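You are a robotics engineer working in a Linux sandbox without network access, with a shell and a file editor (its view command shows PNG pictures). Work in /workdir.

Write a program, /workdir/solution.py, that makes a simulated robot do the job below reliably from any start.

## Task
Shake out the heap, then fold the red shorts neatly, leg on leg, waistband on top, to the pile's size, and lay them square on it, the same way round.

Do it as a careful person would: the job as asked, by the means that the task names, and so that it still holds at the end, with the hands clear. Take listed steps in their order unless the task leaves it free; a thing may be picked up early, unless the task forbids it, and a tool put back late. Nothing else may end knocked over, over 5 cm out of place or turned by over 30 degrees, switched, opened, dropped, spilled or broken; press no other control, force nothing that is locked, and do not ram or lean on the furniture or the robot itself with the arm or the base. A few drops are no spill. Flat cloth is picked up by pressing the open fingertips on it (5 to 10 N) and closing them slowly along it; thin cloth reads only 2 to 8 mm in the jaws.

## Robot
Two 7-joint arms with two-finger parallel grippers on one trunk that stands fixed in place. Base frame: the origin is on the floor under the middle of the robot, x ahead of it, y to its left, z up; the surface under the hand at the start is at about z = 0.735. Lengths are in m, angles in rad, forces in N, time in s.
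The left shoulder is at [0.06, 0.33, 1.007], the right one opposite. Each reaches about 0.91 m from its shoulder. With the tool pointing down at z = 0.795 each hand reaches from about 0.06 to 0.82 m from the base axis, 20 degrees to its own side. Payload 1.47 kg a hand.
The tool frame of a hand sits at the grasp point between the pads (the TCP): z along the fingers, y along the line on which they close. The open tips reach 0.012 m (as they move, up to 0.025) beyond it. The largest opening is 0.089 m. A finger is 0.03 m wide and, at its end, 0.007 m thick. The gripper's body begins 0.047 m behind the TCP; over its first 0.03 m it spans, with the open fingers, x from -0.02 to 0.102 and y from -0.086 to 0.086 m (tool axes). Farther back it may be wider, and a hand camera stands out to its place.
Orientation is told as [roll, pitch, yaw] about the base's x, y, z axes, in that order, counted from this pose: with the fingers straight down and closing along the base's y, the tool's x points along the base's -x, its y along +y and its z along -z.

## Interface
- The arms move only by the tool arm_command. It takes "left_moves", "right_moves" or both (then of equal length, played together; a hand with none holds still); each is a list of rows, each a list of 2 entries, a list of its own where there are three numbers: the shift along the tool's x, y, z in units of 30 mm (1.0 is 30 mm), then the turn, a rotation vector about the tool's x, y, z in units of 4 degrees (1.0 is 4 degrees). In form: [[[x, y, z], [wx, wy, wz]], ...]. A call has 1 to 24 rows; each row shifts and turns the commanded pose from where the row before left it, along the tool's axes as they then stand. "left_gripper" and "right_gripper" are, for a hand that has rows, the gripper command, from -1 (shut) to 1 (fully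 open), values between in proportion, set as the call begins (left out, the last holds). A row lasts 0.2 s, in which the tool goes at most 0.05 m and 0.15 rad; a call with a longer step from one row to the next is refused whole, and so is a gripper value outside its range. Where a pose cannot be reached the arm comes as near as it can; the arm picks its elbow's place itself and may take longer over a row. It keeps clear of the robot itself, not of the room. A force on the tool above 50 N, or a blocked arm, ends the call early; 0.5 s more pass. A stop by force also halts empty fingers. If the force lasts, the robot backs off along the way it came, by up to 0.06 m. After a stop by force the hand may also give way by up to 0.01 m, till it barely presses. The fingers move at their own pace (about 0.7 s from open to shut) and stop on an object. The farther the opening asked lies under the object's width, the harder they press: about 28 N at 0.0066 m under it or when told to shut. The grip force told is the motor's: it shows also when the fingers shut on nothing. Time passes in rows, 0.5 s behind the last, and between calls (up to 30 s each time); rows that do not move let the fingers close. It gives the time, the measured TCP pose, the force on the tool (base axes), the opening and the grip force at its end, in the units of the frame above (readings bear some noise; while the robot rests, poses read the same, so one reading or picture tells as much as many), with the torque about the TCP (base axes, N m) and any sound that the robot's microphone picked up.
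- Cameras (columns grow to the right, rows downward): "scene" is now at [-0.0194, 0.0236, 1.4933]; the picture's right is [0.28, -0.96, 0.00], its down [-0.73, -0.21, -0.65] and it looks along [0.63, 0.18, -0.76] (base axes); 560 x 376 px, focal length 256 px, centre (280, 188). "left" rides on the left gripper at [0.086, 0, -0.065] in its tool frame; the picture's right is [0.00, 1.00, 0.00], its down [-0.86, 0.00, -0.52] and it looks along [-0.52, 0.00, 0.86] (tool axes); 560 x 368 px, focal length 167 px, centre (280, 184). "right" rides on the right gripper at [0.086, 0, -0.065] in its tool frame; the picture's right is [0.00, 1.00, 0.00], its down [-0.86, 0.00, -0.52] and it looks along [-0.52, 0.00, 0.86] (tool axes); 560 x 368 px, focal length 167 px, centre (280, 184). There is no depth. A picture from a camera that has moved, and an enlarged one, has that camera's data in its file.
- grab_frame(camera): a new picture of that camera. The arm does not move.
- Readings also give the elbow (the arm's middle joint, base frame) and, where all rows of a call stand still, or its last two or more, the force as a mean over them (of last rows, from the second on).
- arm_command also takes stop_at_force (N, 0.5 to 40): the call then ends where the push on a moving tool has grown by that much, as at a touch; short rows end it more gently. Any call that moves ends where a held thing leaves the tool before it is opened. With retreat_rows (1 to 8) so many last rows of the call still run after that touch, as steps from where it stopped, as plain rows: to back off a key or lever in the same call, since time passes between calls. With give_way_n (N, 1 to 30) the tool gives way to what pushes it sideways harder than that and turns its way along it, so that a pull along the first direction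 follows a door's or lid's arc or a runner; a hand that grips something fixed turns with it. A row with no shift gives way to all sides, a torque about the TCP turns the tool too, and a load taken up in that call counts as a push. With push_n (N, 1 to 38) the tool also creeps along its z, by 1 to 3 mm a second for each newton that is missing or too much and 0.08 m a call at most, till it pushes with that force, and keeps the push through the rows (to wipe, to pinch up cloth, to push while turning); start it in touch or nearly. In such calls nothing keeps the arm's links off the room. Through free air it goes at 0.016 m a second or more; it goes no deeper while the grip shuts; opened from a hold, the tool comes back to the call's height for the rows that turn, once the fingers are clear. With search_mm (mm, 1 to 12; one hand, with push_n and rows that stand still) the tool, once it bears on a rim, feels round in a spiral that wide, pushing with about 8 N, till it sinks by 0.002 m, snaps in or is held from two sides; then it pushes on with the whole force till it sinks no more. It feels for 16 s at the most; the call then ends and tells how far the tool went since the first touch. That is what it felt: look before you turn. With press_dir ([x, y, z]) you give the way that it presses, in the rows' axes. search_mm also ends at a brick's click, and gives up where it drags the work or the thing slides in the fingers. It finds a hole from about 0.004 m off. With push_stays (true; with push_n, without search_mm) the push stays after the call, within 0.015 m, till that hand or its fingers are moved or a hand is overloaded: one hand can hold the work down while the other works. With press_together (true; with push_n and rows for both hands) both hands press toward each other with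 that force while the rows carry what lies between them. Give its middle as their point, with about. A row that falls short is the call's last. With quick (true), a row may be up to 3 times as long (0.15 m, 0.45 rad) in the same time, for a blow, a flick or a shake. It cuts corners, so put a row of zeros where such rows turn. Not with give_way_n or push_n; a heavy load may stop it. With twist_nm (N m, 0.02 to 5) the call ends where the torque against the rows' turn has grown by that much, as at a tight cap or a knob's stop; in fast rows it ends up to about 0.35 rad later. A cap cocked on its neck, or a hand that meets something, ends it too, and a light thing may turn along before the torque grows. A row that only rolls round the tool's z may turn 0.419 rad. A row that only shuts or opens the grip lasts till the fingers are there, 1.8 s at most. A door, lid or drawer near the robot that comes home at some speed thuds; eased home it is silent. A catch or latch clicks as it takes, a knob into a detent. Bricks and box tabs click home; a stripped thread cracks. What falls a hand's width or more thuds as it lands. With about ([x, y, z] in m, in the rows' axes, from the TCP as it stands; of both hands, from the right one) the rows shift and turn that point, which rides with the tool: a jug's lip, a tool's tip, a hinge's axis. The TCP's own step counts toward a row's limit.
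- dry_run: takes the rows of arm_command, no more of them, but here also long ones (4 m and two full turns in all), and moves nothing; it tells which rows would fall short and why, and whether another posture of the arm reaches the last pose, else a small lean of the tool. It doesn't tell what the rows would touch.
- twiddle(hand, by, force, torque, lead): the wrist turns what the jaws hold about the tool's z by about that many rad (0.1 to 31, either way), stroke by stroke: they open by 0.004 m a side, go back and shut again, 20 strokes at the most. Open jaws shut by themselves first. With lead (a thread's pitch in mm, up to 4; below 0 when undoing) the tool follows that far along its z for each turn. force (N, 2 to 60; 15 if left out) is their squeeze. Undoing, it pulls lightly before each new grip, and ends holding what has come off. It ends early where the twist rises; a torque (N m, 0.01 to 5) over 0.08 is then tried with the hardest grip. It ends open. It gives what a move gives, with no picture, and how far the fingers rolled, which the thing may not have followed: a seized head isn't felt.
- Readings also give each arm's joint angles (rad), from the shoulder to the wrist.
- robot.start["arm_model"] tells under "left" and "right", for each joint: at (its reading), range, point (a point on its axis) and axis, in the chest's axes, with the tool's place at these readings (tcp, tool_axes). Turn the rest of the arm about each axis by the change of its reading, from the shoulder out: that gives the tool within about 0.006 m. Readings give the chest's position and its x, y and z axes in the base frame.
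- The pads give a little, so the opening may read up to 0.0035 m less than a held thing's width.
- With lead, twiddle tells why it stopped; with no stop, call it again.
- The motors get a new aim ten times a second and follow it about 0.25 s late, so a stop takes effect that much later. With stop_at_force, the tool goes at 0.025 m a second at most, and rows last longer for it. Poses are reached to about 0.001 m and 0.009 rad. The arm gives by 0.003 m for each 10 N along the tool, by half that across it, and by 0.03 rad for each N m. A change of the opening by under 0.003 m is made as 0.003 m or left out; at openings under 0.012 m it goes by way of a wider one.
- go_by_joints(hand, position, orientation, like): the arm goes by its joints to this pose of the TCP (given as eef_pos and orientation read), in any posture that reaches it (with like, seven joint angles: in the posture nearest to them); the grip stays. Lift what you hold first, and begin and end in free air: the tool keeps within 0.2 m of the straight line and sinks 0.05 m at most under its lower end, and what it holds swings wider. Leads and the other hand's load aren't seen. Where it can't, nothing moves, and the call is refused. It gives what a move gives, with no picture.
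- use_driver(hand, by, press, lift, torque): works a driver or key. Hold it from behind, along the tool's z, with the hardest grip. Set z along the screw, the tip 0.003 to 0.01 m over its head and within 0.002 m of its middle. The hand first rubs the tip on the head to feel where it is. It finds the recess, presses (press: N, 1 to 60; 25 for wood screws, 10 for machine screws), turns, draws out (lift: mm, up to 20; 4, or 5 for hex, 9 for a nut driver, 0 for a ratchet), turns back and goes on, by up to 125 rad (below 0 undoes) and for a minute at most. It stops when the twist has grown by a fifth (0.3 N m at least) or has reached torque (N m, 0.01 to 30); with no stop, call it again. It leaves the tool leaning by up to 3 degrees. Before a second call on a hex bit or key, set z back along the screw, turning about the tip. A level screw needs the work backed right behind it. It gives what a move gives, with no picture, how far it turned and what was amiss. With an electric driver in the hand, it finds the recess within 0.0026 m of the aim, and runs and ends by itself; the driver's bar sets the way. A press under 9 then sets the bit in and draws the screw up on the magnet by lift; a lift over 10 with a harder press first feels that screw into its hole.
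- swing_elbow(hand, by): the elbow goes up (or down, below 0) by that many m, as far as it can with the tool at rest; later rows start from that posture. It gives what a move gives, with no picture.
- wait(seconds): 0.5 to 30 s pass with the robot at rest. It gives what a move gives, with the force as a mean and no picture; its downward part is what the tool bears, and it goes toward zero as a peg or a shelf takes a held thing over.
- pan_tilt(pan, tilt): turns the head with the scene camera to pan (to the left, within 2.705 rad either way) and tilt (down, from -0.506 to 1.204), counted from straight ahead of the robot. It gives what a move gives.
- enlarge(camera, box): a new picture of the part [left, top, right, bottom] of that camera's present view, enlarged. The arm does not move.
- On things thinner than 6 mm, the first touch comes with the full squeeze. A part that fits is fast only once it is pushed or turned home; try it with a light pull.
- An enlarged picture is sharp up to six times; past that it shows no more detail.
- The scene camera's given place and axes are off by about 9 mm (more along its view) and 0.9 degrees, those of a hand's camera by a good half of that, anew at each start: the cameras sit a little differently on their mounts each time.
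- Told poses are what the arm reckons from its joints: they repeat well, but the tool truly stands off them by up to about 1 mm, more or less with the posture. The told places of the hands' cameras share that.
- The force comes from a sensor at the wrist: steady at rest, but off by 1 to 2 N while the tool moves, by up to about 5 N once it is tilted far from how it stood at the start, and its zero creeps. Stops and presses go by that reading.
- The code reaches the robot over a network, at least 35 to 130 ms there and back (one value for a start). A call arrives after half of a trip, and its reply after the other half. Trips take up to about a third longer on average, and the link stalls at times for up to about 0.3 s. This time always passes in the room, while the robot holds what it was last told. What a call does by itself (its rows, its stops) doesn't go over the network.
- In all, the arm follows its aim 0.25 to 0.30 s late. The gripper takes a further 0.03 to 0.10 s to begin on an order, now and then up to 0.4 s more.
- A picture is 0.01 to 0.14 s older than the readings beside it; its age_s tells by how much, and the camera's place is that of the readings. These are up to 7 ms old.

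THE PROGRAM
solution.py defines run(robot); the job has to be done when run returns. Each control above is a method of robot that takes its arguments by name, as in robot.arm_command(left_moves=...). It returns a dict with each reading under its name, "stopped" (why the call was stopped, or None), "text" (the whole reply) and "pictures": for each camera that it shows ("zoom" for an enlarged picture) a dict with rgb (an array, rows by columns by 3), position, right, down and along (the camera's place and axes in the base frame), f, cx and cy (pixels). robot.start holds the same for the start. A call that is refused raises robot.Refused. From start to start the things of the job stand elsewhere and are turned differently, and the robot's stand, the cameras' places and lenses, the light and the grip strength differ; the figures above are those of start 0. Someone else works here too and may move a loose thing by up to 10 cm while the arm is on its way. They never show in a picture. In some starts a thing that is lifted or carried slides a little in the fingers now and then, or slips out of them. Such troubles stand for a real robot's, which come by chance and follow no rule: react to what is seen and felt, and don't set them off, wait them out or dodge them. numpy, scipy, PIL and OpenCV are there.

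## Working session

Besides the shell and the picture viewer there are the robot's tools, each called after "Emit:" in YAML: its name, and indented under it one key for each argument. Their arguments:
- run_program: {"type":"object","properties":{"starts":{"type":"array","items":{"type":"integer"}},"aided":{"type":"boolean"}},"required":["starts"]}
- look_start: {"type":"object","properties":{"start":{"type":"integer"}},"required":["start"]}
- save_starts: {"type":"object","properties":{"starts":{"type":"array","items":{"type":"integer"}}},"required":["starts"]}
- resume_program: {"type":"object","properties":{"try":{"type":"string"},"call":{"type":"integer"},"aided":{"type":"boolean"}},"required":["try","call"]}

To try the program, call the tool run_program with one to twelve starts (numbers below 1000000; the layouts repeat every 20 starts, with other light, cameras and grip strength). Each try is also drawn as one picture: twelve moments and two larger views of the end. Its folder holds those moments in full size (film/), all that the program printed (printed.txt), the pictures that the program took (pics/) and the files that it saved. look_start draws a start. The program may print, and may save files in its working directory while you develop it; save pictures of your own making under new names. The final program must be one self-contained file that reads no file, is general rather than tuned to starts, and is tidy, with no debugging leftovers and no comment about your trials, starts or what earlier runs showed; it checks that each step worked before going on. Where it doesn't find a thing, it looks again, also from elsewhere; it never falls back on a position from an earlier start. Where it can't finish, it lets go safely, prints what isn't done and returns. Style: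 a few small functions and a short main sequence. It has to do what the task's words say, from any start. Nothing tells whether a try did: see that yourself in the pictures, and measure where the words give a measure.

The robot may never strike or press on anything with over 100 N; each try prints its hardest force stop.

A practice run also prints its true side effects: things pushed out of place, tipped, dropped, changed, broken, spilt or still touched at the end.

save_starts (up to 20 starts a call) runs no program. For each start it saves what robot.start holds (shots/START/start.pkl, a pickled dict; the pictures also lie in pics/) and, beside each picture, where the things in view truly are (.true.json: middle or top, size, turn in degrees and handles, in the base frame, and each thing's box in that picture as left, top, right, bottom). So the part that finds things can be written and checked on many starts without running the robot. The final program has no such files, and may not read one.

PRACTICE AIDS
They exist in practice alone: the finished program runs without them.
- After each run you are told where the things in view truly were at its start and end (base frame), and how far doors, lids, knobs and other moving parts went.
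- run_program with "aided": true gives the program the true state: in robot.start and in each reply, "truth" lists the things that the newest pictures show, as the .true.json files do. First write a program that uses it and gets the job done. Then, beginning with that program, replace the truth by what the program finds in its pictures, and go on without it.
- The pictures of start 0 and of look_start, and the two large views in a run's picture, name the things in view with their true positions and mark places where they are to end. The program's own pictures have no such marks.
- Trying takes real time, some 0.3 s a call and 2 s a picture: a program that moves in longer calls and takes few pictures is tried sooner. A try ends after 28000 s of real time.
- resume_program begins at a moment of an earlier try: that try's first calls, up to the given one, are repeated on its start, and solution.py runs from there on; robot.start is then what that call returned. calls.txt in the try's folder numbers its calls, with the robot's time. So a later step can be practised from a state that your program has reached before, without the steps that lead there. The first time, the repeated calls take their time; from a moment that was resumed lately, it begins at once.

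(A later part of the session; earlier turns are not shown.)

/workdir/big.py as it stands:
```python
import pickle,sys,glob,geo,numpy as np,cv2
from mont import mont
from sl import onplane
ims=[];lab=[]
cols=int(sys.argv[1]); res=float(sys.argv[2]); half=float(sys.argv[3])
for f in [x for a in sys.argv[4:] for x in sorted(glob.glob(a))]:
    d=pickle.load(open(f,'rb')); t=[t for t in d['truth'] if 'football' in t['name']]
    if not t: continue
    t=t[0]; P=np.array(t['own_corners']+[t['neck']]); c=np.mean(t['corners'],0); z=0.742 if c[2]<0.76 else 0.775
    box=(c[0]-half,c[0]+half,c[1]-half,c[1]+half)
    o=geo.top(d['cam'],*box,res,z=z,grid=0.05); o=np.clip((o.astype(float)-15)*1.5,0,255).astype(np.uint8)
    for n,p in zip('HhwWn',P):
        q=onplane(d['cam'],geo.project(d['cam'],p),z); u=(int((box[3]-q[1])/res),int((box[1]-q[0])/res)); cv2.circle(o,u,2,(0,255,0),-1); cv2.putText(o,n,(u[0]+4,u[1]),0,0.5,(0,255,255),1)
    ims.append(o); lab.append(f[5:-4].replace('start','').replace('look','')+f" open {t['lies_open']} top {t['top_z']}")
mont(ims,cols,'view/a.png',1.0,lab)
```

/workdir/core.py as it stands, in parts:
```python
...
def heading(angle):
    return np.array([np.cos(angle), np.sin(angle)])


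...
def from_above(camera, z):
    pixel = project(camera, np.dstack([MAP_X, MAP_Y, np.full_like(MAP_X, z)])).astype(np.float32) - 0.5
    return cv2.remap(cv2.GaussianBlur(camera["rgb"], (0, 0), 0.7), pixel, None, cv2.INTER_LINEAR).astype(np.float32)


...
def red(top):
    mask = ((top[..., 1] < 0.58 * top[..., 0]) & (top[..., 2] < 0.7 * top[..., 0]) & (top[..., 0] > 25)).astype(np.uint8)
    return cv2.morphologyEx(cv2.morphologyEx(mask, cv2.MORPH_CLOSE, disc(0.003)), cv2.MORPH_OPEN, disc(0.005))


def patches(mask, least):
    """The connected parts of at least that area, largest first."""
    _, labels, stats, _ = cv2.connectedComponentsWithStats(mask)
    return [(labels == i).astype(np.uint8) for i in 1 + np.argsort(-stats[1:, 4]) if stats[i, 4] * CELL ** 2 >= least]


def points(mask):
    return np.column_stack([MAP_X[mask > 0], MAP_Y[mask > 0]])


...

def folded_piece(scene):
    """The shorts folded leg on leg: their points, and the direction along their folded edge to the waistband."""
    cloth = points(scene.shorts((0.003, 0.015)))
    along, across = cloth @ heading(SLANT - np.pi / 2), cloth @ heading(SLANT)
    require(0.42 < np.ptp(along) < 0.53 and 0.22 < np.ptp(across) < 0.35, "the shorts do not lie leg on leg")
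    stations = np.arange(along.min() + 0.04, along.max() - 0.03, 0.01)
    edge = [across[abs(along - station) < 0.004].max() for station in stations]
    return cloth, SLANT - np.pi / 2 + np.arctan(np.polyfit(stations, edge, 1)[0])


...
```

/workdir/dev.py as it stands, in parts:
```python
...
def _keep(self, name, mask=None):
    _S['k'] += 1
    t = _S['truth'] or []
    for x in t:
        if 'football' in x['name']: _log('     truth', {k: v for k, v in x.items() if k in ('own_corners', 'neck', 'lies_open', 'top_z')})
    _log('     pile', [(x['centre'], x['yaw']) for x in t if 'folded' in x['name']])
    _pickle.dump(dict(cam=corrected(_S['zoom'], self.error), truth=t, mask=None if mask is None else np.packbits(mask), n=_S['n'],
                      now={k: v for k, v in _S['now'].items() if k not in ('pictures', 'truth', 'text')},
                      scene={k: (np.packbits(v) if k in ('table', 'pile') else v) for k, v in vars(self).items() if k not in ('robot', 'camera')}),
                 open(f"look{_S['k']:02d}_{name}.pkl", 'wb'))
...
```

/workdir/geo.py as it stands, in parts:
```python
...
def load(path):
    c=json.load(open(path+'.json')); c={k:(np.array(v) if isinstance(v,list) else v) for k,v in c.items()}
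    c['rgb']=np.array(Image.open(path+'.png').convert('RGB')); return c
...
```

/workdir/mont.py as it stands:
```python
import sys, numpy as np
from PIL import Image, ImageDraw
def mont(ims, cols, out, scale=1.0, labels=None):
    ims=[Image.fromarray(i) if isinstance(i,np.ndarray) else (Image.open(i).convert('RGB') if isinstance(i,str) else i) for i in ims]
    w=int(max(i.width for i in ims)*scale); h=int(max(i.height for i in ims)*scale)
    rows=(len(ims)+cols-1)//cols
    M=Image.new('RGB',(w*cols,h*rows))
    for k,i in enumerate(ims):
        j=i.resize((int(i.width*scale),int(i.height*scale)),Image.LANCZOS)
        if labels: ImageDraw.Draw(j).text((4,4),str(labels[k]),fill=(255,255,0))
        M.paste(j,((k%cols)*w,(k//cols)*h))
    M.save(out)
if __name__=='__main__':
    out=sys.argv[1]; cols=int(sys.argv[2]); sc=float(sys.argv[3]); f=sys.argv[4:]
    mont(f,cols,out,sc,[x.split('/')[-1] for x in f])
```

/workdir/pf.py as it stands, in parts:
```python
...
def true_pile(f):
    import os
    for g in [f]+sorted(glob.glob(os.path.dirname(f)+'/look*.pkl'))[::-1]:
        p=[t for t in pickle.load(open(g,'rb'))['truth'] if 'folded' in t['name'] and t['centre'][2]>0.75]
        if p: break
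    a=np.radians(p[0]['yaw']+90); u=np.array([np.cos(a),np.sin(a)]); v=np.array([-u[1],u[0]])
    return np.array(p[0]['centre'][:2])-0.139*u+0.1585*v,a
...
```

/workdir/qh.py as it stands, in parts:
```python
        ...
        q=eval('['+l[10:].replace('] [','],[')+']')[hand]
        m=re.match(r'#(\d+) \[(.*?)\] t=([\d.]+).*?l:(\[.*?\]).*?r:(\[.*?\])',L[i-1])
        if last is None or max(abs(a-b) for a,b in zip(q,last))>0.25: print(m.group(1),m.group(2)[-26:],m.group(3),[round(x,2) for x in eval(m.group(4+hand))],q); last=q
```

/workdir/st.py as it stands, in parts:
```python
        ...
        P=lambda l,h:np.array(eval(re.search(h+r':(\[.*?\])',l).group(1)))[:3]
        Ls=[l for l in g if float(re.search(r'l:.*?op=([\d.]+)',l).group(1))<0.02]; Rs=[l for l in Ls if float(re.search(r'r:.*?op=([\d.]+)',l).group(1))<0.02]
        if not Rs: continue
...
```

```bash
cd /workdir && python3 pf.py 4 0.78 $(for s in 3 14 2 1 10 12 13; do ls runs/013_start$s/look*_pile.pkl | tail -1; done) runs/013_start3/look01_pile.pkl
```

```text
(no output)
```

View /workdir/view/a.png

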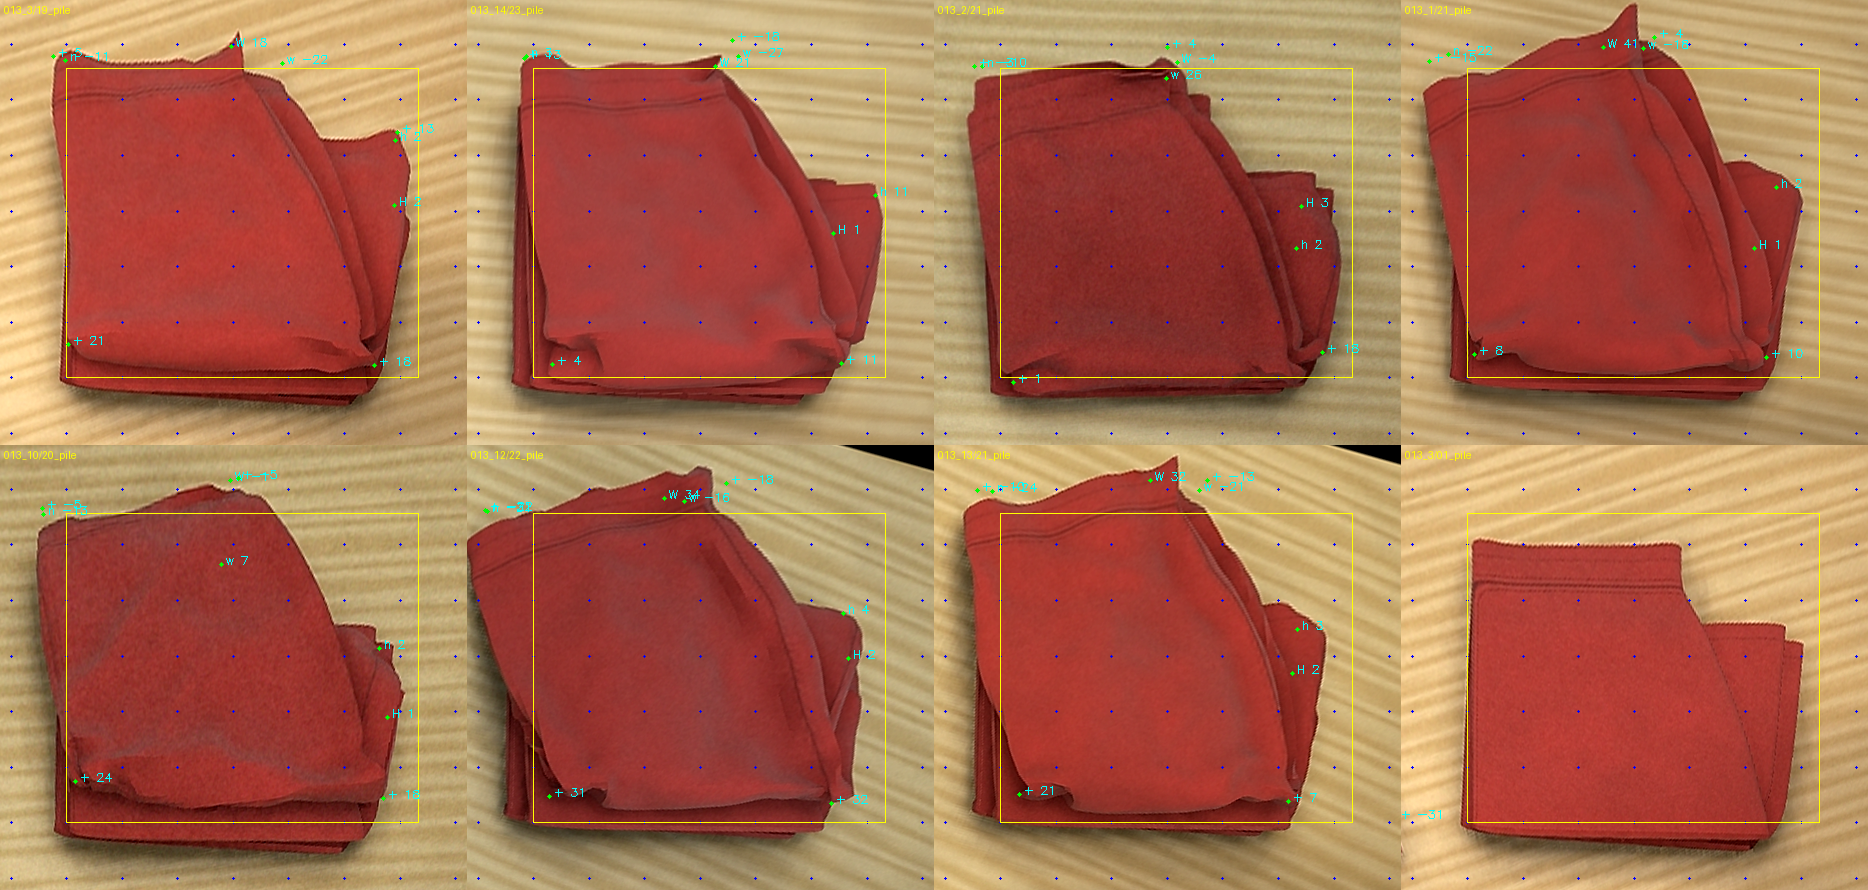

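```bash
cd /workdir && grep -v "^  " runs/013_start7/log.txt | sed -n '/^#77 /,/^#101 /p' | cut -c1-290; echo; grep -v "^  " runs/013_start16/log.txt | sed -n '/^#91 /,/^#108 /p' | cut -c1-290; python3 big.py 4 0.0016 0.36 runs/013_start7/look0[789]* runs/013_start7/look1[0-2]* runs/013_start16/*folded* runs/013_start16/look1[5-9]*x_*
```

```text
#77 [pinch_inner_hems/pinch/gather/move] t=171.3 w=1935 l:[0.647, 0.01, 0.77, -0.009, 0.005, 0.005] F=[-0.4, -0.3, -0.7] op=0.0773 r:[0.274, -0.154, 0.775, 1.291, -0.524, 0.306] F=[0.7, 0.0, 0.0] op=0.0053 
#78 [pinch/gather/stay] t=173.1 w=1954 l:[0.648, 0.01, 0.754, -0.009, 0.007, 0.004] F=[-1.4, 1.0, 3.4] op=0.078 r:[0.274, -0.154, 0.775, 1.291, -0.524, 0.306] F=[0.6, -0.1, 0.2] op=0.0053 
#79 [pinch/gather/stay] t=174.9 w=1974 l:[0.648, 0.01, 0.753, -0.009, 0.011, 0.004] F=[-2.0, 0.9, 7.1] op=0.0787 r:[0.274, -0.154, 0.775, 1.291, -0.522, 0.306] F=[0.6, 0.1, 0.2] op=0.0053 
#80 [pinch/gather/stay] t=176.4 w=1993 l:[0.65, 0.009, 0.76, -0.009, 0.016, -0.0] F=[0.6, -1.0, 8.9] op=0.0499 r:[0.274, -0.154, 0.775, 1.291, -0.522, 0.306] F=[0.5, 0.0, 0.1] op=0.0053 
#81 [pinch/gather/stay] t=177.8 w=2010 l:[0.65, 0.009, 0.763, -0.009, 0.016, 0.002] F=[-0.6, -0.2, 8.0] op=0.0259 r:[0.274, -0.154, 0.775, 1.291, -0.522, 0.306] F=[0.7, 0.0, 0.1] op=0.0053 
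#82 [pinch/gather/stay] t=183.4 w=2114 l:[0.649, 0.01, 0.763, -0.011, 0.011, 0.002] F=[0.4, -0.7, 6.6] op=0.0055 r:[0.274, -0.154, 0.775, 1.291, -0.522, 0.306] F=[0.8, 0.1, 0.0] op=0.0053 
#83 [fold_leg_on_leg/pinch_inner_hems/_snap] enlarge
#84 [fold_leg_on_leg/let_go/stay] t=184.6 w=2135 l:[0.649, 0.01, 0.763, -0.011, 0.011, 0.002] F=[0.7, -0.7, 6.6] op=0.0055 r:[0.273, -0.154, 0.775, 1.293, -0.522, 0.305] F=[-0.5, 0.6, 1.6] op=0.0576 
#85 [fold_leg_on_leg/shorts] enlarge
#86 [fold_leg_on_leg/pinch_in_line/move] t=186.5 w=2168 l:[0.647, 0.02, 0.768, -0.008, 0.01, -0.642] F=[-0.5, 0.1, 0.5] op=0.0053 r:[0.274, -0.154, 0.816, 1.29, -0.52, 0.305] F=[-0.1, -0.1, 0.2] op=0.0581 
#87 [pinch_in_line/pinch/gather/move] t=191.3 w=2235 l:[0.647, 0.021, 0.768, -0.008, 0.008, -0.642] F=[-0.6, 0.2, 0.7] op=0.0053 r:[0.323, 0.023, 0.769, -0.008, 0.349, -0.001] F=[-0.1, -0.1, 0.3] op=0.0581 
#88 [pinch/gather/stay] t=193.1 w=2261 l:[0.647, 0.021, 0.768, -0.008, 0.008, -0.642] F=[-0.5, 0.2, 0.4] op=0.0053 r:[0.325, 0.023, 0.764, -0.006, 0.346, -0.0] F=[-1.9, -0.4, 6.9] op=0.0583 
#89 [pinch/gather/stay] t=194.7 w=2286 l:[0.647, 0.021, 0.768, -0.006, 0.011, -0.642] F=[-0.5, -0.1, 0.3] op=0.0053 r:[0.326, 0.023, 0.768, -0.009, 0.351, 0.003] F=[0.7, -0.8, 8.2] op=0.0269 
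#90 [pinch/gather/stay] t=196.6 w=2315 l:[0.647, 0.021, 0.768, -0.006, 0.011, -0.642] F=[-0.5, 0.0, 0.6] op=0.0053 r:[0.326, 0.025, 0.767, -0.01, 0.347, 0.001] F=[0.1, 0.7, 7.7] op=0.0091 
#91 [fold_leg_on_leg/pinch_in_line/_snap] enlarge
#92 [fold_leg_on_leg/lift_and_turn/move] t=202.2 w=2416 l:[0.32, 0.166, 1.124, 1.78, 0.028, -0.15] F=[-0.1, -0.4, -0.8] op=0.0053 r:[0.381, -0.149, 1.122, 1.775, -0.032, 0.144] F=[0.1, 0.1, -0.9] op=0.0084 
#93 [fold_leg_on_leg/shake_taut/move] t=204.0 w=2450 l:[0.32, 0.186, 1.125, 1.778, 0.027, -0.153] F=[-0.2, -0.2, 0.0] op=0.0 r:[0.38, -0.168, 1.122, 1.774, -0.029, 0.143] F=[0.2, -0.1, -1.4] op=0.0077 stopped in row 1 (left hand): the force on the tool changed by as much as was asked; the 
!!! SETBACK the cloth slipped from the fingers
#94 [recover/park/move] t=209.4 w=2510 l:[0.4, 0.629, 1.02, -0.004, -0.002, 0.002] F=[-0.2, -0.1, 0.1] op=0.0581 r:[0.38, -0.168, 1.122, 1.775, -0.029, 0.142] F=[-0.1, 0.3, -1.5] op=0.0077 
#95 [recover/move] t=214.8 w=2574 l:[0.4, 0.629, 1.02, -0.004, -0.002, 0.002] F=[0.1, -0.2, 0.1] op=0.0581 r:[0.445, -0.0, 1.35, -0.002, 0.452, 0.272] F=[0.1, 0.0, -2.3] op=0.0079 
#96 [recover/move] t=218.2 w=2627 l:[0.4, 0.629, 1.02, -0.004, -0.002, 0.002] F=[-0.3, 0.0, 0.2] op=0.0581 r:[0.445, -0.002, 0.886, 0.002, -0.002, -0.0] F=[0.3, 0.3, 0.1] op=0.0079 
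#97 [recover/let_go/stay] t=219.6 w=2648 l:[0.4, 0.629, 1.02, -0.004, -0.002, 0.002] F=[-0.3, -0.2, 0.1] op=0.0581 r:[0.444, -0.002, 0.885, 0.004, -0.002, -0.002] F=[0.1, 0.0, -0.2] op=0.0576 
#98 [recover/park/move] t=223.4 w=2662 l:[0.401, 0.63, 1.02, -0.004, -0.002, 0.002] F=[-0.1, -0.3, 0.1] op=0.0581 r:[0.399, -0.63, 1.021, 0.004, -0.004, 0.002] F=[0.4, -0.2, 0.3] op=0.0576 
#99 [_run_code/recover/park] t=225.4 w=2664 l:[0.401, 0.63, 1.02, -0.004, -0.002, 0.002] F=[-0.3, -0.2, 0.0] op=0.0581 r:[0.399, -0.63, 1.021, 0.002, -0.002, -0.0] F=[0.1, 0.2, 0.4] op=0.0576 
#100 [shake_out/grasp_heap/shorts] enlarge
#101 [shake_out/grasp_heap/move] t=230.6 w=2693 l:[0.419, -0.027, 0.812, -0.786, 0.005, -0.005] F=[-0.4, -0.2, 0.9] op=0.0624 r:[0.399, -0.63, 1.021, 0.002, -0.002, -0.0] F=[0.2, -0.1, 0.1] op=0.0576 

#91 [fold_onto_pile/measure_pile] enlarge
#92 [fold_onto_pile/pinch/gather/move] t=185.0 w=1839 l:[0.619, 0.355, 0.882, -2.467, -0.209, -0.076] F=[0.0, 0.0, 0.1] op=0.0619 r:[0.401, -0.631, 1.019, 0.0, -0.0, -0.0] F=[-0.1, 0.0, 0.2] op=0.0576 
#93 [fold_onto_pile/pinch/gather/move] t=186.7 w=1845 l:[0.653, 0.323, 0.777, -2.783, -0.232, -0.087] F=[0.1, -0.1, 0.5] op=0.0619 r:[0.401, -0.631, 1.019, -0.002, -0.0, 0.0] F=[-0.1, -0.4, 0.3] op=0.0576 
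#94 [pinch/gather/stay] t=188.5 w=1862 l:[0.65, 0.322, 0.761, -2.779, -0.229, -0.085] F=[0.5, 0.3, 4.7] op=0.0624 r:[0.401, -0.631, 1.019, 0.0, -0.0, -0.0] F=[-0.1, -0.4, 0.2] op=0.0576 
#95 [pinch/gather/stay] t=190.0 w=1888 l:[0.651, 0.324, 0.765, -2.775, -0.226, -0.078] F=[-0.3, 3.1, 9.3] op=0.0312 r:[0.401, -0.631, 1.019, 0.0, -0.0, -0.0] F=[-0.1, -0.4, 0.3] op=0.0576 
#96 [pinch/gather/stay] t=195.6 w=1941 l:[0.652, 0.322, 0.766, -2.779, -0.227, -0.086] F=[0.9, 0.4, 9.2] op=0.0067 r:[0.401, -0.631, 1.019, 0.0, -0.0, -0.0] F=[0.0, -0.5, 0.2] op=0.0576 
#97 [fold_onto_pile/pinch_in_line/move] t=198.3 w=1969 l:[0.65, 0.332, 0.772, -2.776, -0.23, -0.74] F=[-0.1, -0.1, -0.2] op=0.0055 r:[0.402, -0.631, 1.062, 0.0, -0.0, -0.0] F=[0.1, -0.2, 0.2] op=0.0576 
#98 [pinch_in_line/pinch/gather/move] t=204.5 w=2048 l:[0.65, 0.332, 0.772, -2.776, -0.231, -0.738] F=[-0.2, -0.2, -0.3] op=0.0055 r:[0.42, 0.32, 0.776, 0.011, 0.4, 0.008] F=[-0.1, -0.5, 0.4] op=0.0629 
#99 [pinch/gather/stay] t=206.8 w=2082 l:[0.649, 0.332, 0.772, -2.776, -0.231, -0.738] F=[-0.1, -0.2, -0.2] op=0.0055 r:[0.427, 0.322, 0.761, 0.014, 0.399, 0.017] F=[-1.8, -0.2, 5.3] op=0.0631 
#100 [pinch/gather/stay] t=208.4 w=2107 l:[0.649, 0.332, 0.772, -2.776, -0.231, -0.738] F=[-0.1, -0.1, -0.2] op=0.0055 r:[0.429, 0.325, 0.766, 0.011, 0.398, 0.027] F=[-0.6, 2.6, 9.9] op=0.0317 
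#101 [pinch/gather/stay] t=214.0 w=2213 l:[0.649, 0.332, 0.772, -2.776, -0.231, -0.738] F=[0.0, -0.2, -0.2] op=0.0055 r:[0.431, 0.324, 0.766, 0.009, 0.404, 0.02] F=[1.0, 1.1, 10.1] op=0.0079 
#102 [fold_onto_pile/pinch_in_line/_snap] enlarge
#103 [fold_onto_pile/lift_and_turn/move] t=218.2 w=2293 l:[0.642, 0.243, 1.076, -1.624, 0.064, -0.548] F=[0.2, 0.3, 0.0] op=0.0 r:[0.56, 0.045, 1.07, 1.156, 0.442, 0.237] F=[-0.3, 0.1, -1.3] op=0.0041 stopped in row 18 (left hand): the held thing left the tool; the commanded pose is now th
!!! SETBACK the cloth slipped from the fingers
#104 [recover/park/move] t=223.2 w=2349 l:[0.4, 0.63, 1.02, 0.002, 0.002, -0.004] F=[0.1, 0.1, 0.4] op=0.0581 r:[0.561, 0.045, 1.07, 1.154, 0.442, 0.235] F=[-0.1, -0.1, -1.2] op=0.0041 
#105 [recover/move] t=229.5 w=2423 l:[0.4, 0.63, 1.02, 0.0, 0.002, -0.004] F=[-0.1, 0.2, 0.2] op=0.0581 r:[0.539, 0.204, 1.338, 0.046, 0.614, 0.852] F=[0.2, -0.3, -2.3] op=0.0041 
#106 [recover/move] t=232.7 w=2479 l:[0.4, 0.63, 1.02, 0.0, 0.002, -0.002] F=[0.0, 0.2, 0.2] op=0.0581 r:[0.539, 0.21, 0.886, -0.004, 0.118, 0.149] F=[0.2, 0.0, -0.3] op=0.0041 
#107 [recover/let_go/stay] t=234.1 w=2498 l:[0.4, 0.63, 1.02, 0.0, 0.002, -0.004] F=[0.0, 0.2, 0.3] op=0.0581 r:[0.539, 0.21, 0.886, -0.002, 0.12, 0.149] F=[-0.2, -0.4, 0.4] op=0.0576 
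#108 [recover/park/move] t=239.2 w=2512 l:[0.4, 0.63, 1.02, 0.001, -0.003, 0.002] F=[0.2, 0.1, 0.2] op=0.0581 r:[0.399, -0.63, 1.02, -0.0, -0.0, 0.0] F=[0.0, -0.5, 0.2] op=0.0576 
```

View /workdir/view/a.png

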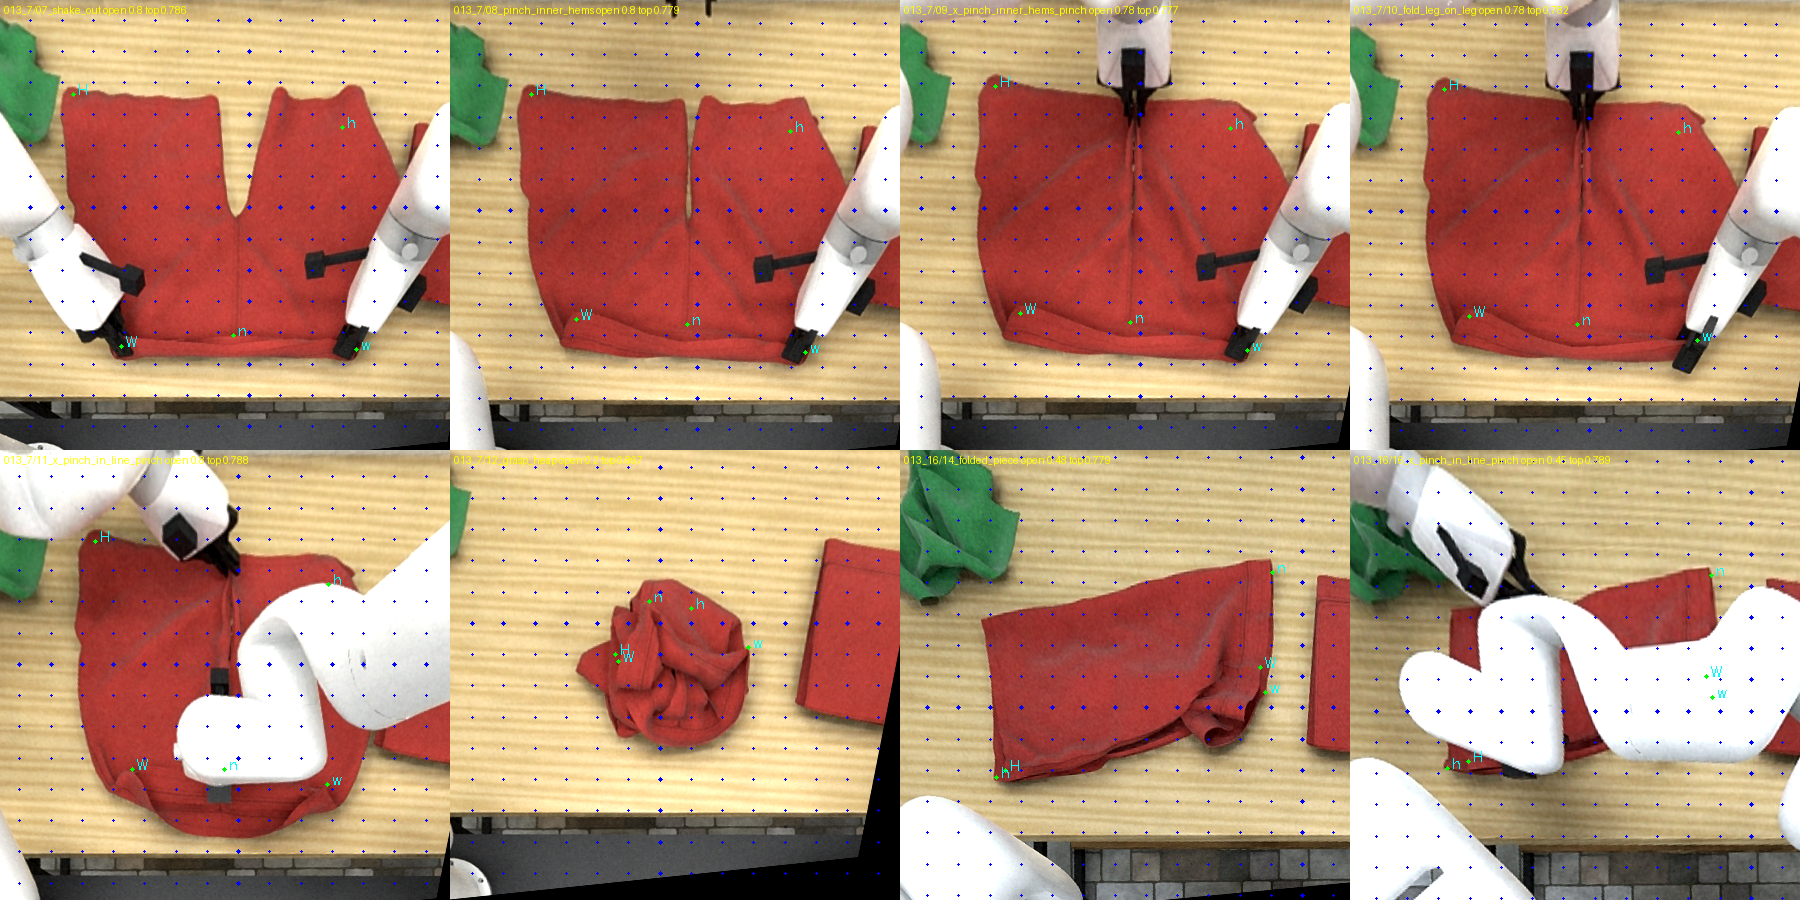

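```bash
cd /workdir && cat > wp.py <<'E'
"""waist pinch boxes and the doubled pieces that followed"""
import glob,pickle,sys,re,numpy as np,cv2,geo
from mont import mont
ims=[];lab=[]
for r in sorted(glob.glob(sys.argv[1]),key=lambda x:int(x.split('start')[-1].split('_')[0])):
    fs=sorted(glob.glob(r+'/look*'))
    for i,f in enumerate(fs):
        if not f.endswith('_fold_leg_on_leg.pkl'): continue
        d=pickle.load(open(f,'rb')); log=[l for l in open(r+'/log.txt') if l.startswith('#') and int(l[1:].split()[0])>d['n']]
        g=[l for l in log[:12] if 'gather/stay' in l]
        if not g: continue
        R=np.array(eval(re.search(r'r:(\[.*?\])',g[0]).group(1))); ops=[re.search(r'r:.*?op=([\d.]+)',l).group(1) for l in log[:12] if 'op=' in l and ('lift' in l or 'taut' in l or l is g[-1])]
        W=[np.linalg.norm(np.subtract(eval(re.search(r'l:(\[.*?\])',l).group(1))[:3],eval(re.search(r'r:(\[.*?\])',l).group(1))[:3])) for l in log[:12] if 'lift_and' in l or 'shake_taut/move' in l]
        res=0.0016; box=(R[0]-0.14,R[0]+0.40,R[1]-0.24,R[1]+0.24)
        o=geo.top(d['cam'],*box,res,z=0.742,grid=0.05); o=np.clip((o.astype(float)-15)*1.5,0,255).astype(np.uint8)
        px=lambda x,y:(int((box[3]-y)/res),int((box[1]-x)/res))
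        cv2.rectangle(o,px(R[0]-0.012,R[1]-0.029),px(R[0]+0.018,R[1]+0.029),(0,255,255),1)
        ims.append(o); lab.append(r[14:]+' '+' '.join(ops)+(f' gain {W[-1]-W[0]:.3f} w {W[-1]:.3f}' if len(W)>1 else ''))
        nx=[x for x in fs[i:i+6] if 'folded_piece' in x]
        if nx:
            e=pickle.load(open(nx[0],'rb')); c=np.mean([t for t in e['truth'] if 'football' in t['name']][0]['corners'],0)
            o=geo.top(e['cam'],c[0]-0.29,c[0]+0.25,c[1]-0.27,c[1]+0.27,res,z=0.742,grid=0.05); o=np.clip((o.astype(float)-15)*1.5,0,255).astype(np.uint8)
            ims[-1]=np.hstack([ims[-1],o[:ims[-1].shape[0]]]) if o.shape[0]>=ims[-1].shape[0] else np.hstack([ims[-1][:o.shape[0]],o])
mont(ims,3,'view/a.png',1.0,lab)
E
python3 wp.py 'runs/013*'
```

```text
(no output)
```

View /workdir/view/a.png

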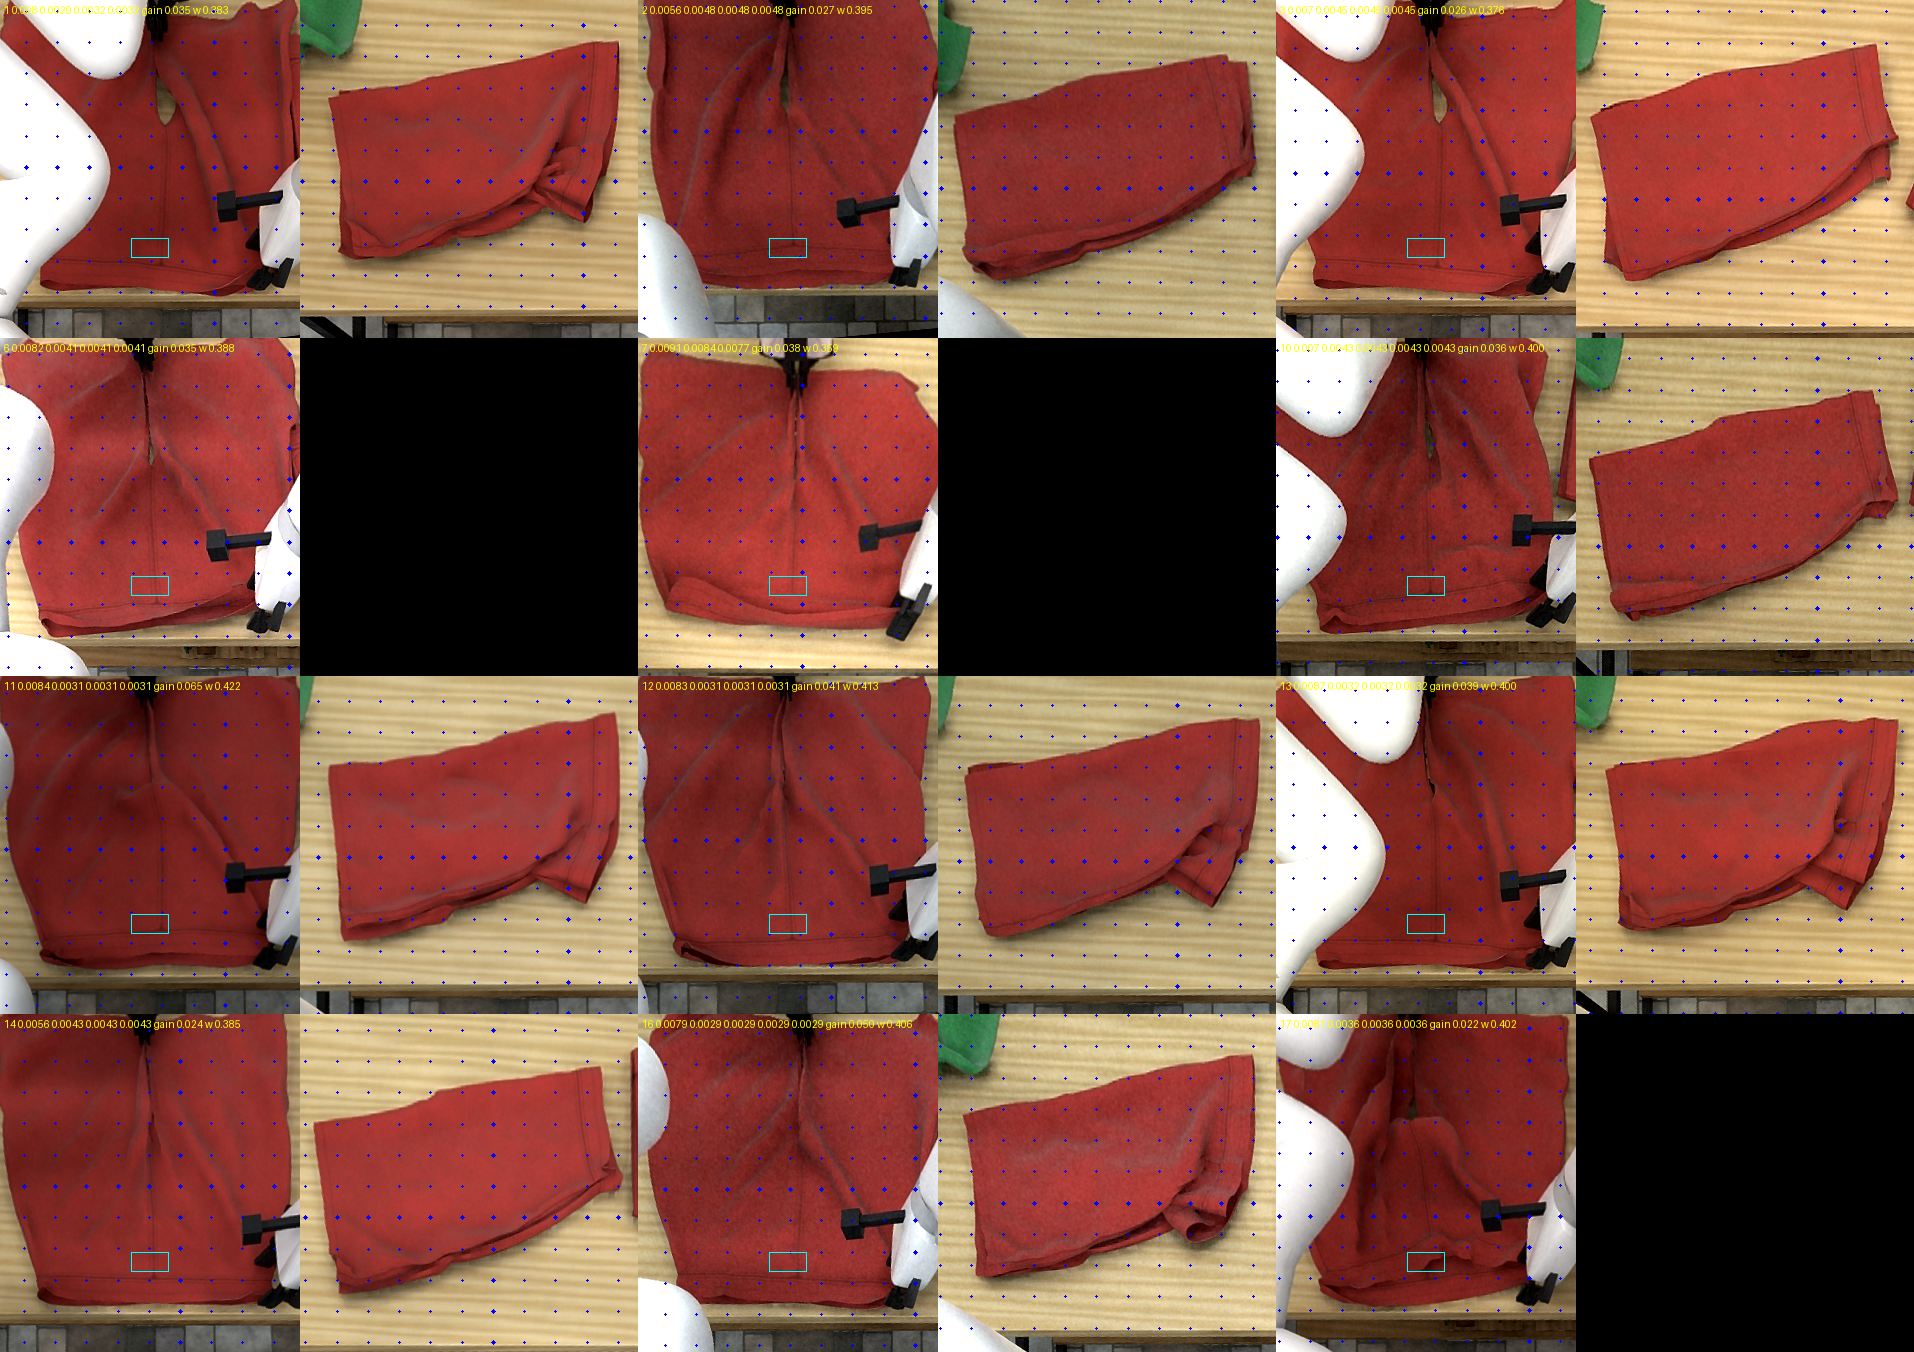

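```bash
cd /workdir && cat > cal.py <<'E'
"""mask extents before the cross pinch against the true final extents (mm)"""
import glob,pickle,sys,re,numpy as np,core as C
from pf import true_pile
P=lambda l,h:np.array(eval(re.search(h+r':(\[.*?\])',l).group(1)))
for r in sorted(glob.glob(sys.argv[1]),key=lambda x:int(x.split('start')[-1].split('_')[0])):
    fs=sorted(glob.glob(r+'/look*')); k=[j for j,f in enumerate(fs) if 'folded_piece' in f]
    for i in k:
        e=[j for j in range(i+2,min(len(fs),i+8)) if fs[j].endswith('_pile.pkl') and 'let_go' in fs[j-1]]
        if not e: continue
        d=pickle.load(open(fs[i],'rb')); f=pickle.load(open(fs[e[0]],'rb')); g=pickle.load(open(fs[e[0]-1],'rb'))
        log=[l for l in open(r+'/log.txt') if l.startswith('#') and d['n']<int(l[1:].split()[0])<=f['n']]
        mv=[l for l in log if 'gather/move' in l]; L=P([l for l in mv if 'in_line' not in l][-1],'l'); R=P(mv[-1],'r')
        L=L[:2]+0.011*L[4:]; R=R[:2]+0.011*R[4:]
        v=(R-L)/np.linalg.norm(R-L); u=np.array([-v[1],v[0]]); m=C.points(np.unpackbits(d['mask'])[:400*720].reshape(400,720))-L
        o,a=true_pile(fs[e[0]]); t=[t for t in f['truth'] if 'football' in t['name']][0]; Q=np.array(t['own_corners']+t['corners']+[t['neck']])[:,:2]-o
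        U,V=C.heading(a),C.heading(a-np.pi/2); rel=[l for l in log if 'release' in l and 'l:' in l]
        Lf,Rf=P(rel[0],'l'),P(rel[0],'r'); Le,Re=P(rel[1],'l'),P(rel[1],'r')
        i3=lambda *x:'/'.join(f'{y*1e3:.0f}' for y in x)
        print(r[9:],'mask v',i3((m@v).min(),(m@v).max()),'u',i3(np.percentile(m@u,99)),'| final v',i3((Q@V).min(),(Q@V).max()),'u',i3((Q@U).min(),(Q@U).max()),'top',t['top_z'],
              '| L',i3((Lf[:2]-o)@V,(Lf[:2]-o)@U),'lean',np.round([Lf[4:]@V,Lf[4:]@U],2),'R',i3((Rf[:2]-o)@V,(Rf[:2]-o)@U),np.round([Rf[4:]@V,Rf[4:]@U],2),'end',i3((Le[:2]-o)@U,(Re[:2]-o)@U),
              '| dv',i3((Q@V).min()-(m@v).min()-(Lf[:2]-o)@V,(Q@V).max()-(m@v).max()-(Lf[:2]-o)@V),'du',i3((Q@U).max()-np.percentile(m@u,99)-(Lf[:2]-o)@U))
E
python3 cal.py 'runs/013*'; python3 - <<'E'
import glob,pickle,numpy as np,core as C
for f in sorted(glob.glob('runs/013*/look*_fold_leg_on_leg.pkl')):
    d=pickle.load(open(f,'rb')); m=np.unpackbits(d['mask'])[:400*720].reshape(400,720); t=[t for t in d['truth'] if 'football' in t['name']][0]; R=np.array(d['now']['right_eef_pos']); n=np.array(t['neck'])
    p=C.points(m); near=p[abs(p[:,1]-n[1])<0.03,0].min(); left=p[p[:,0]<near+0.05,1].max(); W=np.array(t['own_corners'][2:]); 
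    print(f[9:17],f"neck-R {n[1]-R[1]:.3f} left-neck {left-n[1]:.3f} mid(left,R)-neck {(left+R[1])/2-n[1]:.3f} mid(W,w)-neck {W[:,1].mean()-n[1]:.3f}  mid(left,R)-mid(W,w) {(left+R[1])/2-W[:,1].mean():.3f}")
E
```

```text
start1 mask v -62/256 u 264 | final v -34/278 u 19/306 top 0.816 | L 20/31 lean [0.3  0.38] R 217/29 [-0.08  0.26] end -18/-20 | dv 7/2 du 11
start2 mask v -52/287 u 265 | final v -23/290 u -4/297 top 0.809 | L 17/21 lean [0.14 0.28] R 238/32 [ 0.11 -0.18] end -29/-21 | dv 11/-15 du 11
start3 mask v -48/291 u 264 | final v -12/298 u 11/298 top 0.801 | L 19/33 lean [0.36 0.36] R 250/29 [0.01 0.24] end -17/-20 | dv 16/-12 du 1
start10 mask v -57/278 u 266 | final v -21/289 u 22/310 top 0.81 | L 18/32 lean [0.38 0.41] R 232/29 [-0.04  0.3 ] end -19/-21 | dv 17/-8 du 12
start12 mask v -69/263 u 264 | final v -43/283 u 17/305 top 0.816 | L 20/32 lean [0.4  0.45] R 224/30 [-0.07  0.41] end -18/-19 | dv 7/0 du 9
start13 mask v -57/249 u 264 | final v -21/267 u 19/308 top 0.812 | L 18/31 lean [0.4  0.45] R 223/28 [-0.11  0.36] end -19/-21 | dv 18/-0 du 13
start14 mask v -42/281 u 265 | final v -8/307 u 12/303 top 0.811 | L 21/28 lean [0.39 0.45] R 246/29 [-0.09  0.35] end -23/-20 | dv 13/6 du 11
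start1/l neck-R 0.162 left-neck 0.186 mid(left,R)-neck 0.012 mid(W,w)-neck 0.008  mid(left,R)-mid(W,w) 0.005
start10/ neck-R 0.173 left-neck 0.186 mid(left,R)-neck 0.006 mid(W,w)-neck -0.007  mid(left,R)-mid(W,w) 0.013
start11/ neck-R 0.171 left-neck 0.193 mid(left,R)-neck 0.011 mid(W,w)-neck -0.004  mid(left,R)-mid(W,w) 0.014
start12/ neck-R 0.169 left-neck 0.195 mid(left,R)-neck 0.013 mid(W,w)-neck 0.001  mid(left,R)-mid(W,w) 0.012
start13/ neck-R 0.159 left-neck 0.192 mid(left,R)-neck 0.017 mid(W,w)-neck 0.010  mid(left,R)-mid(W,w) 0.007
start14/ neck-R 0.178 left-neck 0.191 mid(left,R)-neck 0.006 mid(W,w)-neck -0.004  mid(left,R)-mid(W,w) 0.010
start16/ neck-R 0.166 left-neck 0.189 mid(left,R)-neck 0.012 mid(W,w)-neck 0.001  mid(left,R)-mid(W,w) 0.011
start17/ neck-R 0.161 left-neck 0.176 mid(left,R)-neck 0.007 mid(W,w)-neck -0.001  mid(left,R)-mid(W,w) 0.008
start2/l neck-R 0.169 left-neck 0.163 mid(left,R)-neck -0.003 mid(W,w)-neck 0.006  mid(left,R)-mid(W,w) -0.009
start3/l neck-R 0.165 left-neck 0.193 mid(left,R)-neck 0.014 mid(W,w)-neck 0.002  mid(left,R)-mid(W,w) 0.012
start6/l neck-R 0.163 left-neck 0.200 mid(left,R)-neck 0.018 mid(W,w)-neck 0.004  mid(left,R)-mid(W,w) 0.015
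start7/l neck-R 0.171 left-neck 0.208 mid(left,R)-neck 0.019 mid(W,w)-neck -0.008  mid(left,R)-mid(W,w) 0.027
```

```bash
cd /workdir && python3 - <<'E'
import glob,pickle,numpy as np,core as C
from pf import true_pile
for f in sorted(glob.glob('runs/013*/look*folded_piece.pkl')):
    d=pickle.load(open(f,'rb')); cloth=C.points(np.unpackbits(d['mask'])[:400*720].reshape(400,720))
    class S: shorts=lambda s,*a: np.unpackbits(d['mask'])[:400*720].reshape(400,720)
    cloth,a=C.folded_piece(S()); al,ac=cloth@C.heading(a),cloth@C.heading(a+np.pi/2)
    print(f[9:17],f"ang {a+np.pi/2:.3f} len {np.ptp(al):.3f} area {len(cloth)*C.CELL**2:.4f} widths from waist",[round(np.ptp(ac[abs(al.max()-s-al)<0.004])*1000) for s in np.arange(0.02,0.45,0.03)])
print()
for r in sorted(glob.glob('runs/01[23]*')):
    fs=sorted(glob.glob(r+'/look*'))
    for j,f in enumerate(fs):
        if not(f.endswith('_pile.pkl') and 'let_go' in fs[j-1]): continue
        d=pickle.load(open(f,'rb')); s=pickle.load(open(fs[0],'rb'))['scene']; cam=d['cam']; o,a=true_pile(f); U,V=C.heading(a),C.heading(a-np.pi/2)
        t=[t for t in d['truth'] if 'football' in t['name']][0]; Q=np.array(t['own_corners']+t['corners']+[t['neck']])[:,:2]-o
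        out=[]
        for zs in ((0.74,0.78),(0.755,0.785),(0.77,0.77)):
            m=C.patches(C.red(C.from_above(cam,zs[0]))&C.red(C.from_above(cam,zs[1])),0.05)[0]; p=C.points(m)-o
            out.append(f"v {(p@V).min()*1e3:.0f}/{(p@V).max()*1e3:.0f} u {(p@U).min()*1e3:.0f}/{(p@U).max()*1e3:.0f}")
        print(r[5:],f"true v {(Q@V).min()*1e3:.0f}/{(Q@V).max()*1e3:.0f} u {(Q@U).min()*1e3:.0f}/{(Q@U).max()*1e3:.0f} |",' | '.join(out))
E
grep -h "gather/stay" runs/013_start*/log.txt | awk '{for(i=1;i<=NF;i++) if($i ~ /^t=/){t=substr($i,3)}; n=substr($1,2); if(n==pn+1) printf "%.1f ", t-pt; pn=n; pt=t}' | tr ' ' '\n' | sort -n | uniq -c | tr '\n' ';'
```

```text
start1/l ang 0.203 len 0.495 area 0.1106 widths from waist [110, 189, 227, 264, 240, 230, 239, 251, 252, 252, 245, 252, 254, 261, 260]
start10/ ang 0.250 len 0.486 area 0.1084 widths from waist [121, 189, 197, 207, 224, 239, 250, 257, 253, 245, 246, 250, 256, 259, 254]
start11/ ang 0.202 len 0.491 area 0.1133 widths from waist [143, 212, 251, 277, 251, 227, 229, 233, 237, 235, 247, 258, 259, 264, 270]
start12/ ang 0.201 len 0.493 area 0.1101 widths from waist [109, 190, 225, 265, 271, 240, 223, 228, 229, 230, 234, 240, 248, 256, 265]
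start13/ ang 0.212 len 0.493 area 0.1127 widths from waist [97, 174, 232, 266, 292, 266, 240, 245, 245, 243, 248, 259, 260, 257, 258]
start14/ ang 0.220 len 0.478 area 0.1134 widths from waist [187, 192, 210, 222, 234, 247, 254, 260, 260, 252, 260, 261, 262, 266, 265]
start16/ ang 0.220 len 0.499 area 0.1128 widths from waist [118, 197, 228, 261, 269, 252, 243, 245, 244, 246, 244, 258, 260, 258, 257]
start2/l ang 0.226 len 0.500 area 0.1128 widths from waist [156, 184, 201, 214, 226, 236, 247, 257, 259, 258, 256, 258, 261, 264, 262]
start3/l ang 0.230 len 0.492 area 0.1160 widths from waist [194, 201, 218, 230, 237, 248, 257, 264, 269, 266, 263, 266, 263, 267, 269]

012_start14 true v -98/186 u 0/299 | v -81/285 u 4/290 | v -86/280 u -5/284 | v -89/293 u -15/300
012_start3 true v 12/255 u -5/300 | v -5/299 u 3/322 | v -5/298 u -7/316 | v -6/304 u -17/333
012_start6 true v -326/-85 u 126/346 | v -4/291 u 3/255 | v -8/287 u -5/250 | v -11/297 u -13/263
012_start7 true v 5/233 u -1/303 | v -12/293 u 3/309 | v -15/289 u -5/303 | v -18/299 u -13/317
013_start1 true v -34/278 u 19/306 | v -26/297 u 3/330 | v -31/294 u -5/326 | v -36/305 u -14/343
013_start10 true v -21/289 u 22/310 | v -20/300 u 4/302 | v -22/298 u -7/297 | v -24/306 u -19/315
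013_start12 true v -43/283 u 17/305 | v -36/293 u 4/315 | v -46/288 u -2/311 | v -55/303 u -8/323
013_start13 true v -21/267 u 19/308 | v -13/291 u 4/322 | v -20/286 u -1/319 | v -28/300 u -7/332
013_start14 true v -8/307 u 12/303 | v -5/312 u 4/288 | v -10/307 u -5/284 | v -15/320 u -15/301
013_start2 true v -23/290 u -4/297 | v -26/302 u 2/285 | v -26/302 u -5/280 | v -28/307 u -13/292
013_start3 true v -12/298 u 11/298 | v -12/307 u 3/300 | v -12/306 u -7/294 | v -13/312 u -17/311
      2 1.0;      4 1.1;     33 1.2;     17 1.3;     24 1.4;     15 1.5;     43 1.6;     21 1.7;     33 1.8;     22 1.9;      9 2.0;      7 2.1;      4 2.2;      2 2.3;      2 2.4;      1 5.5;     21 5.6;      2 5.7;      2 5.8;      1 6.1;
```

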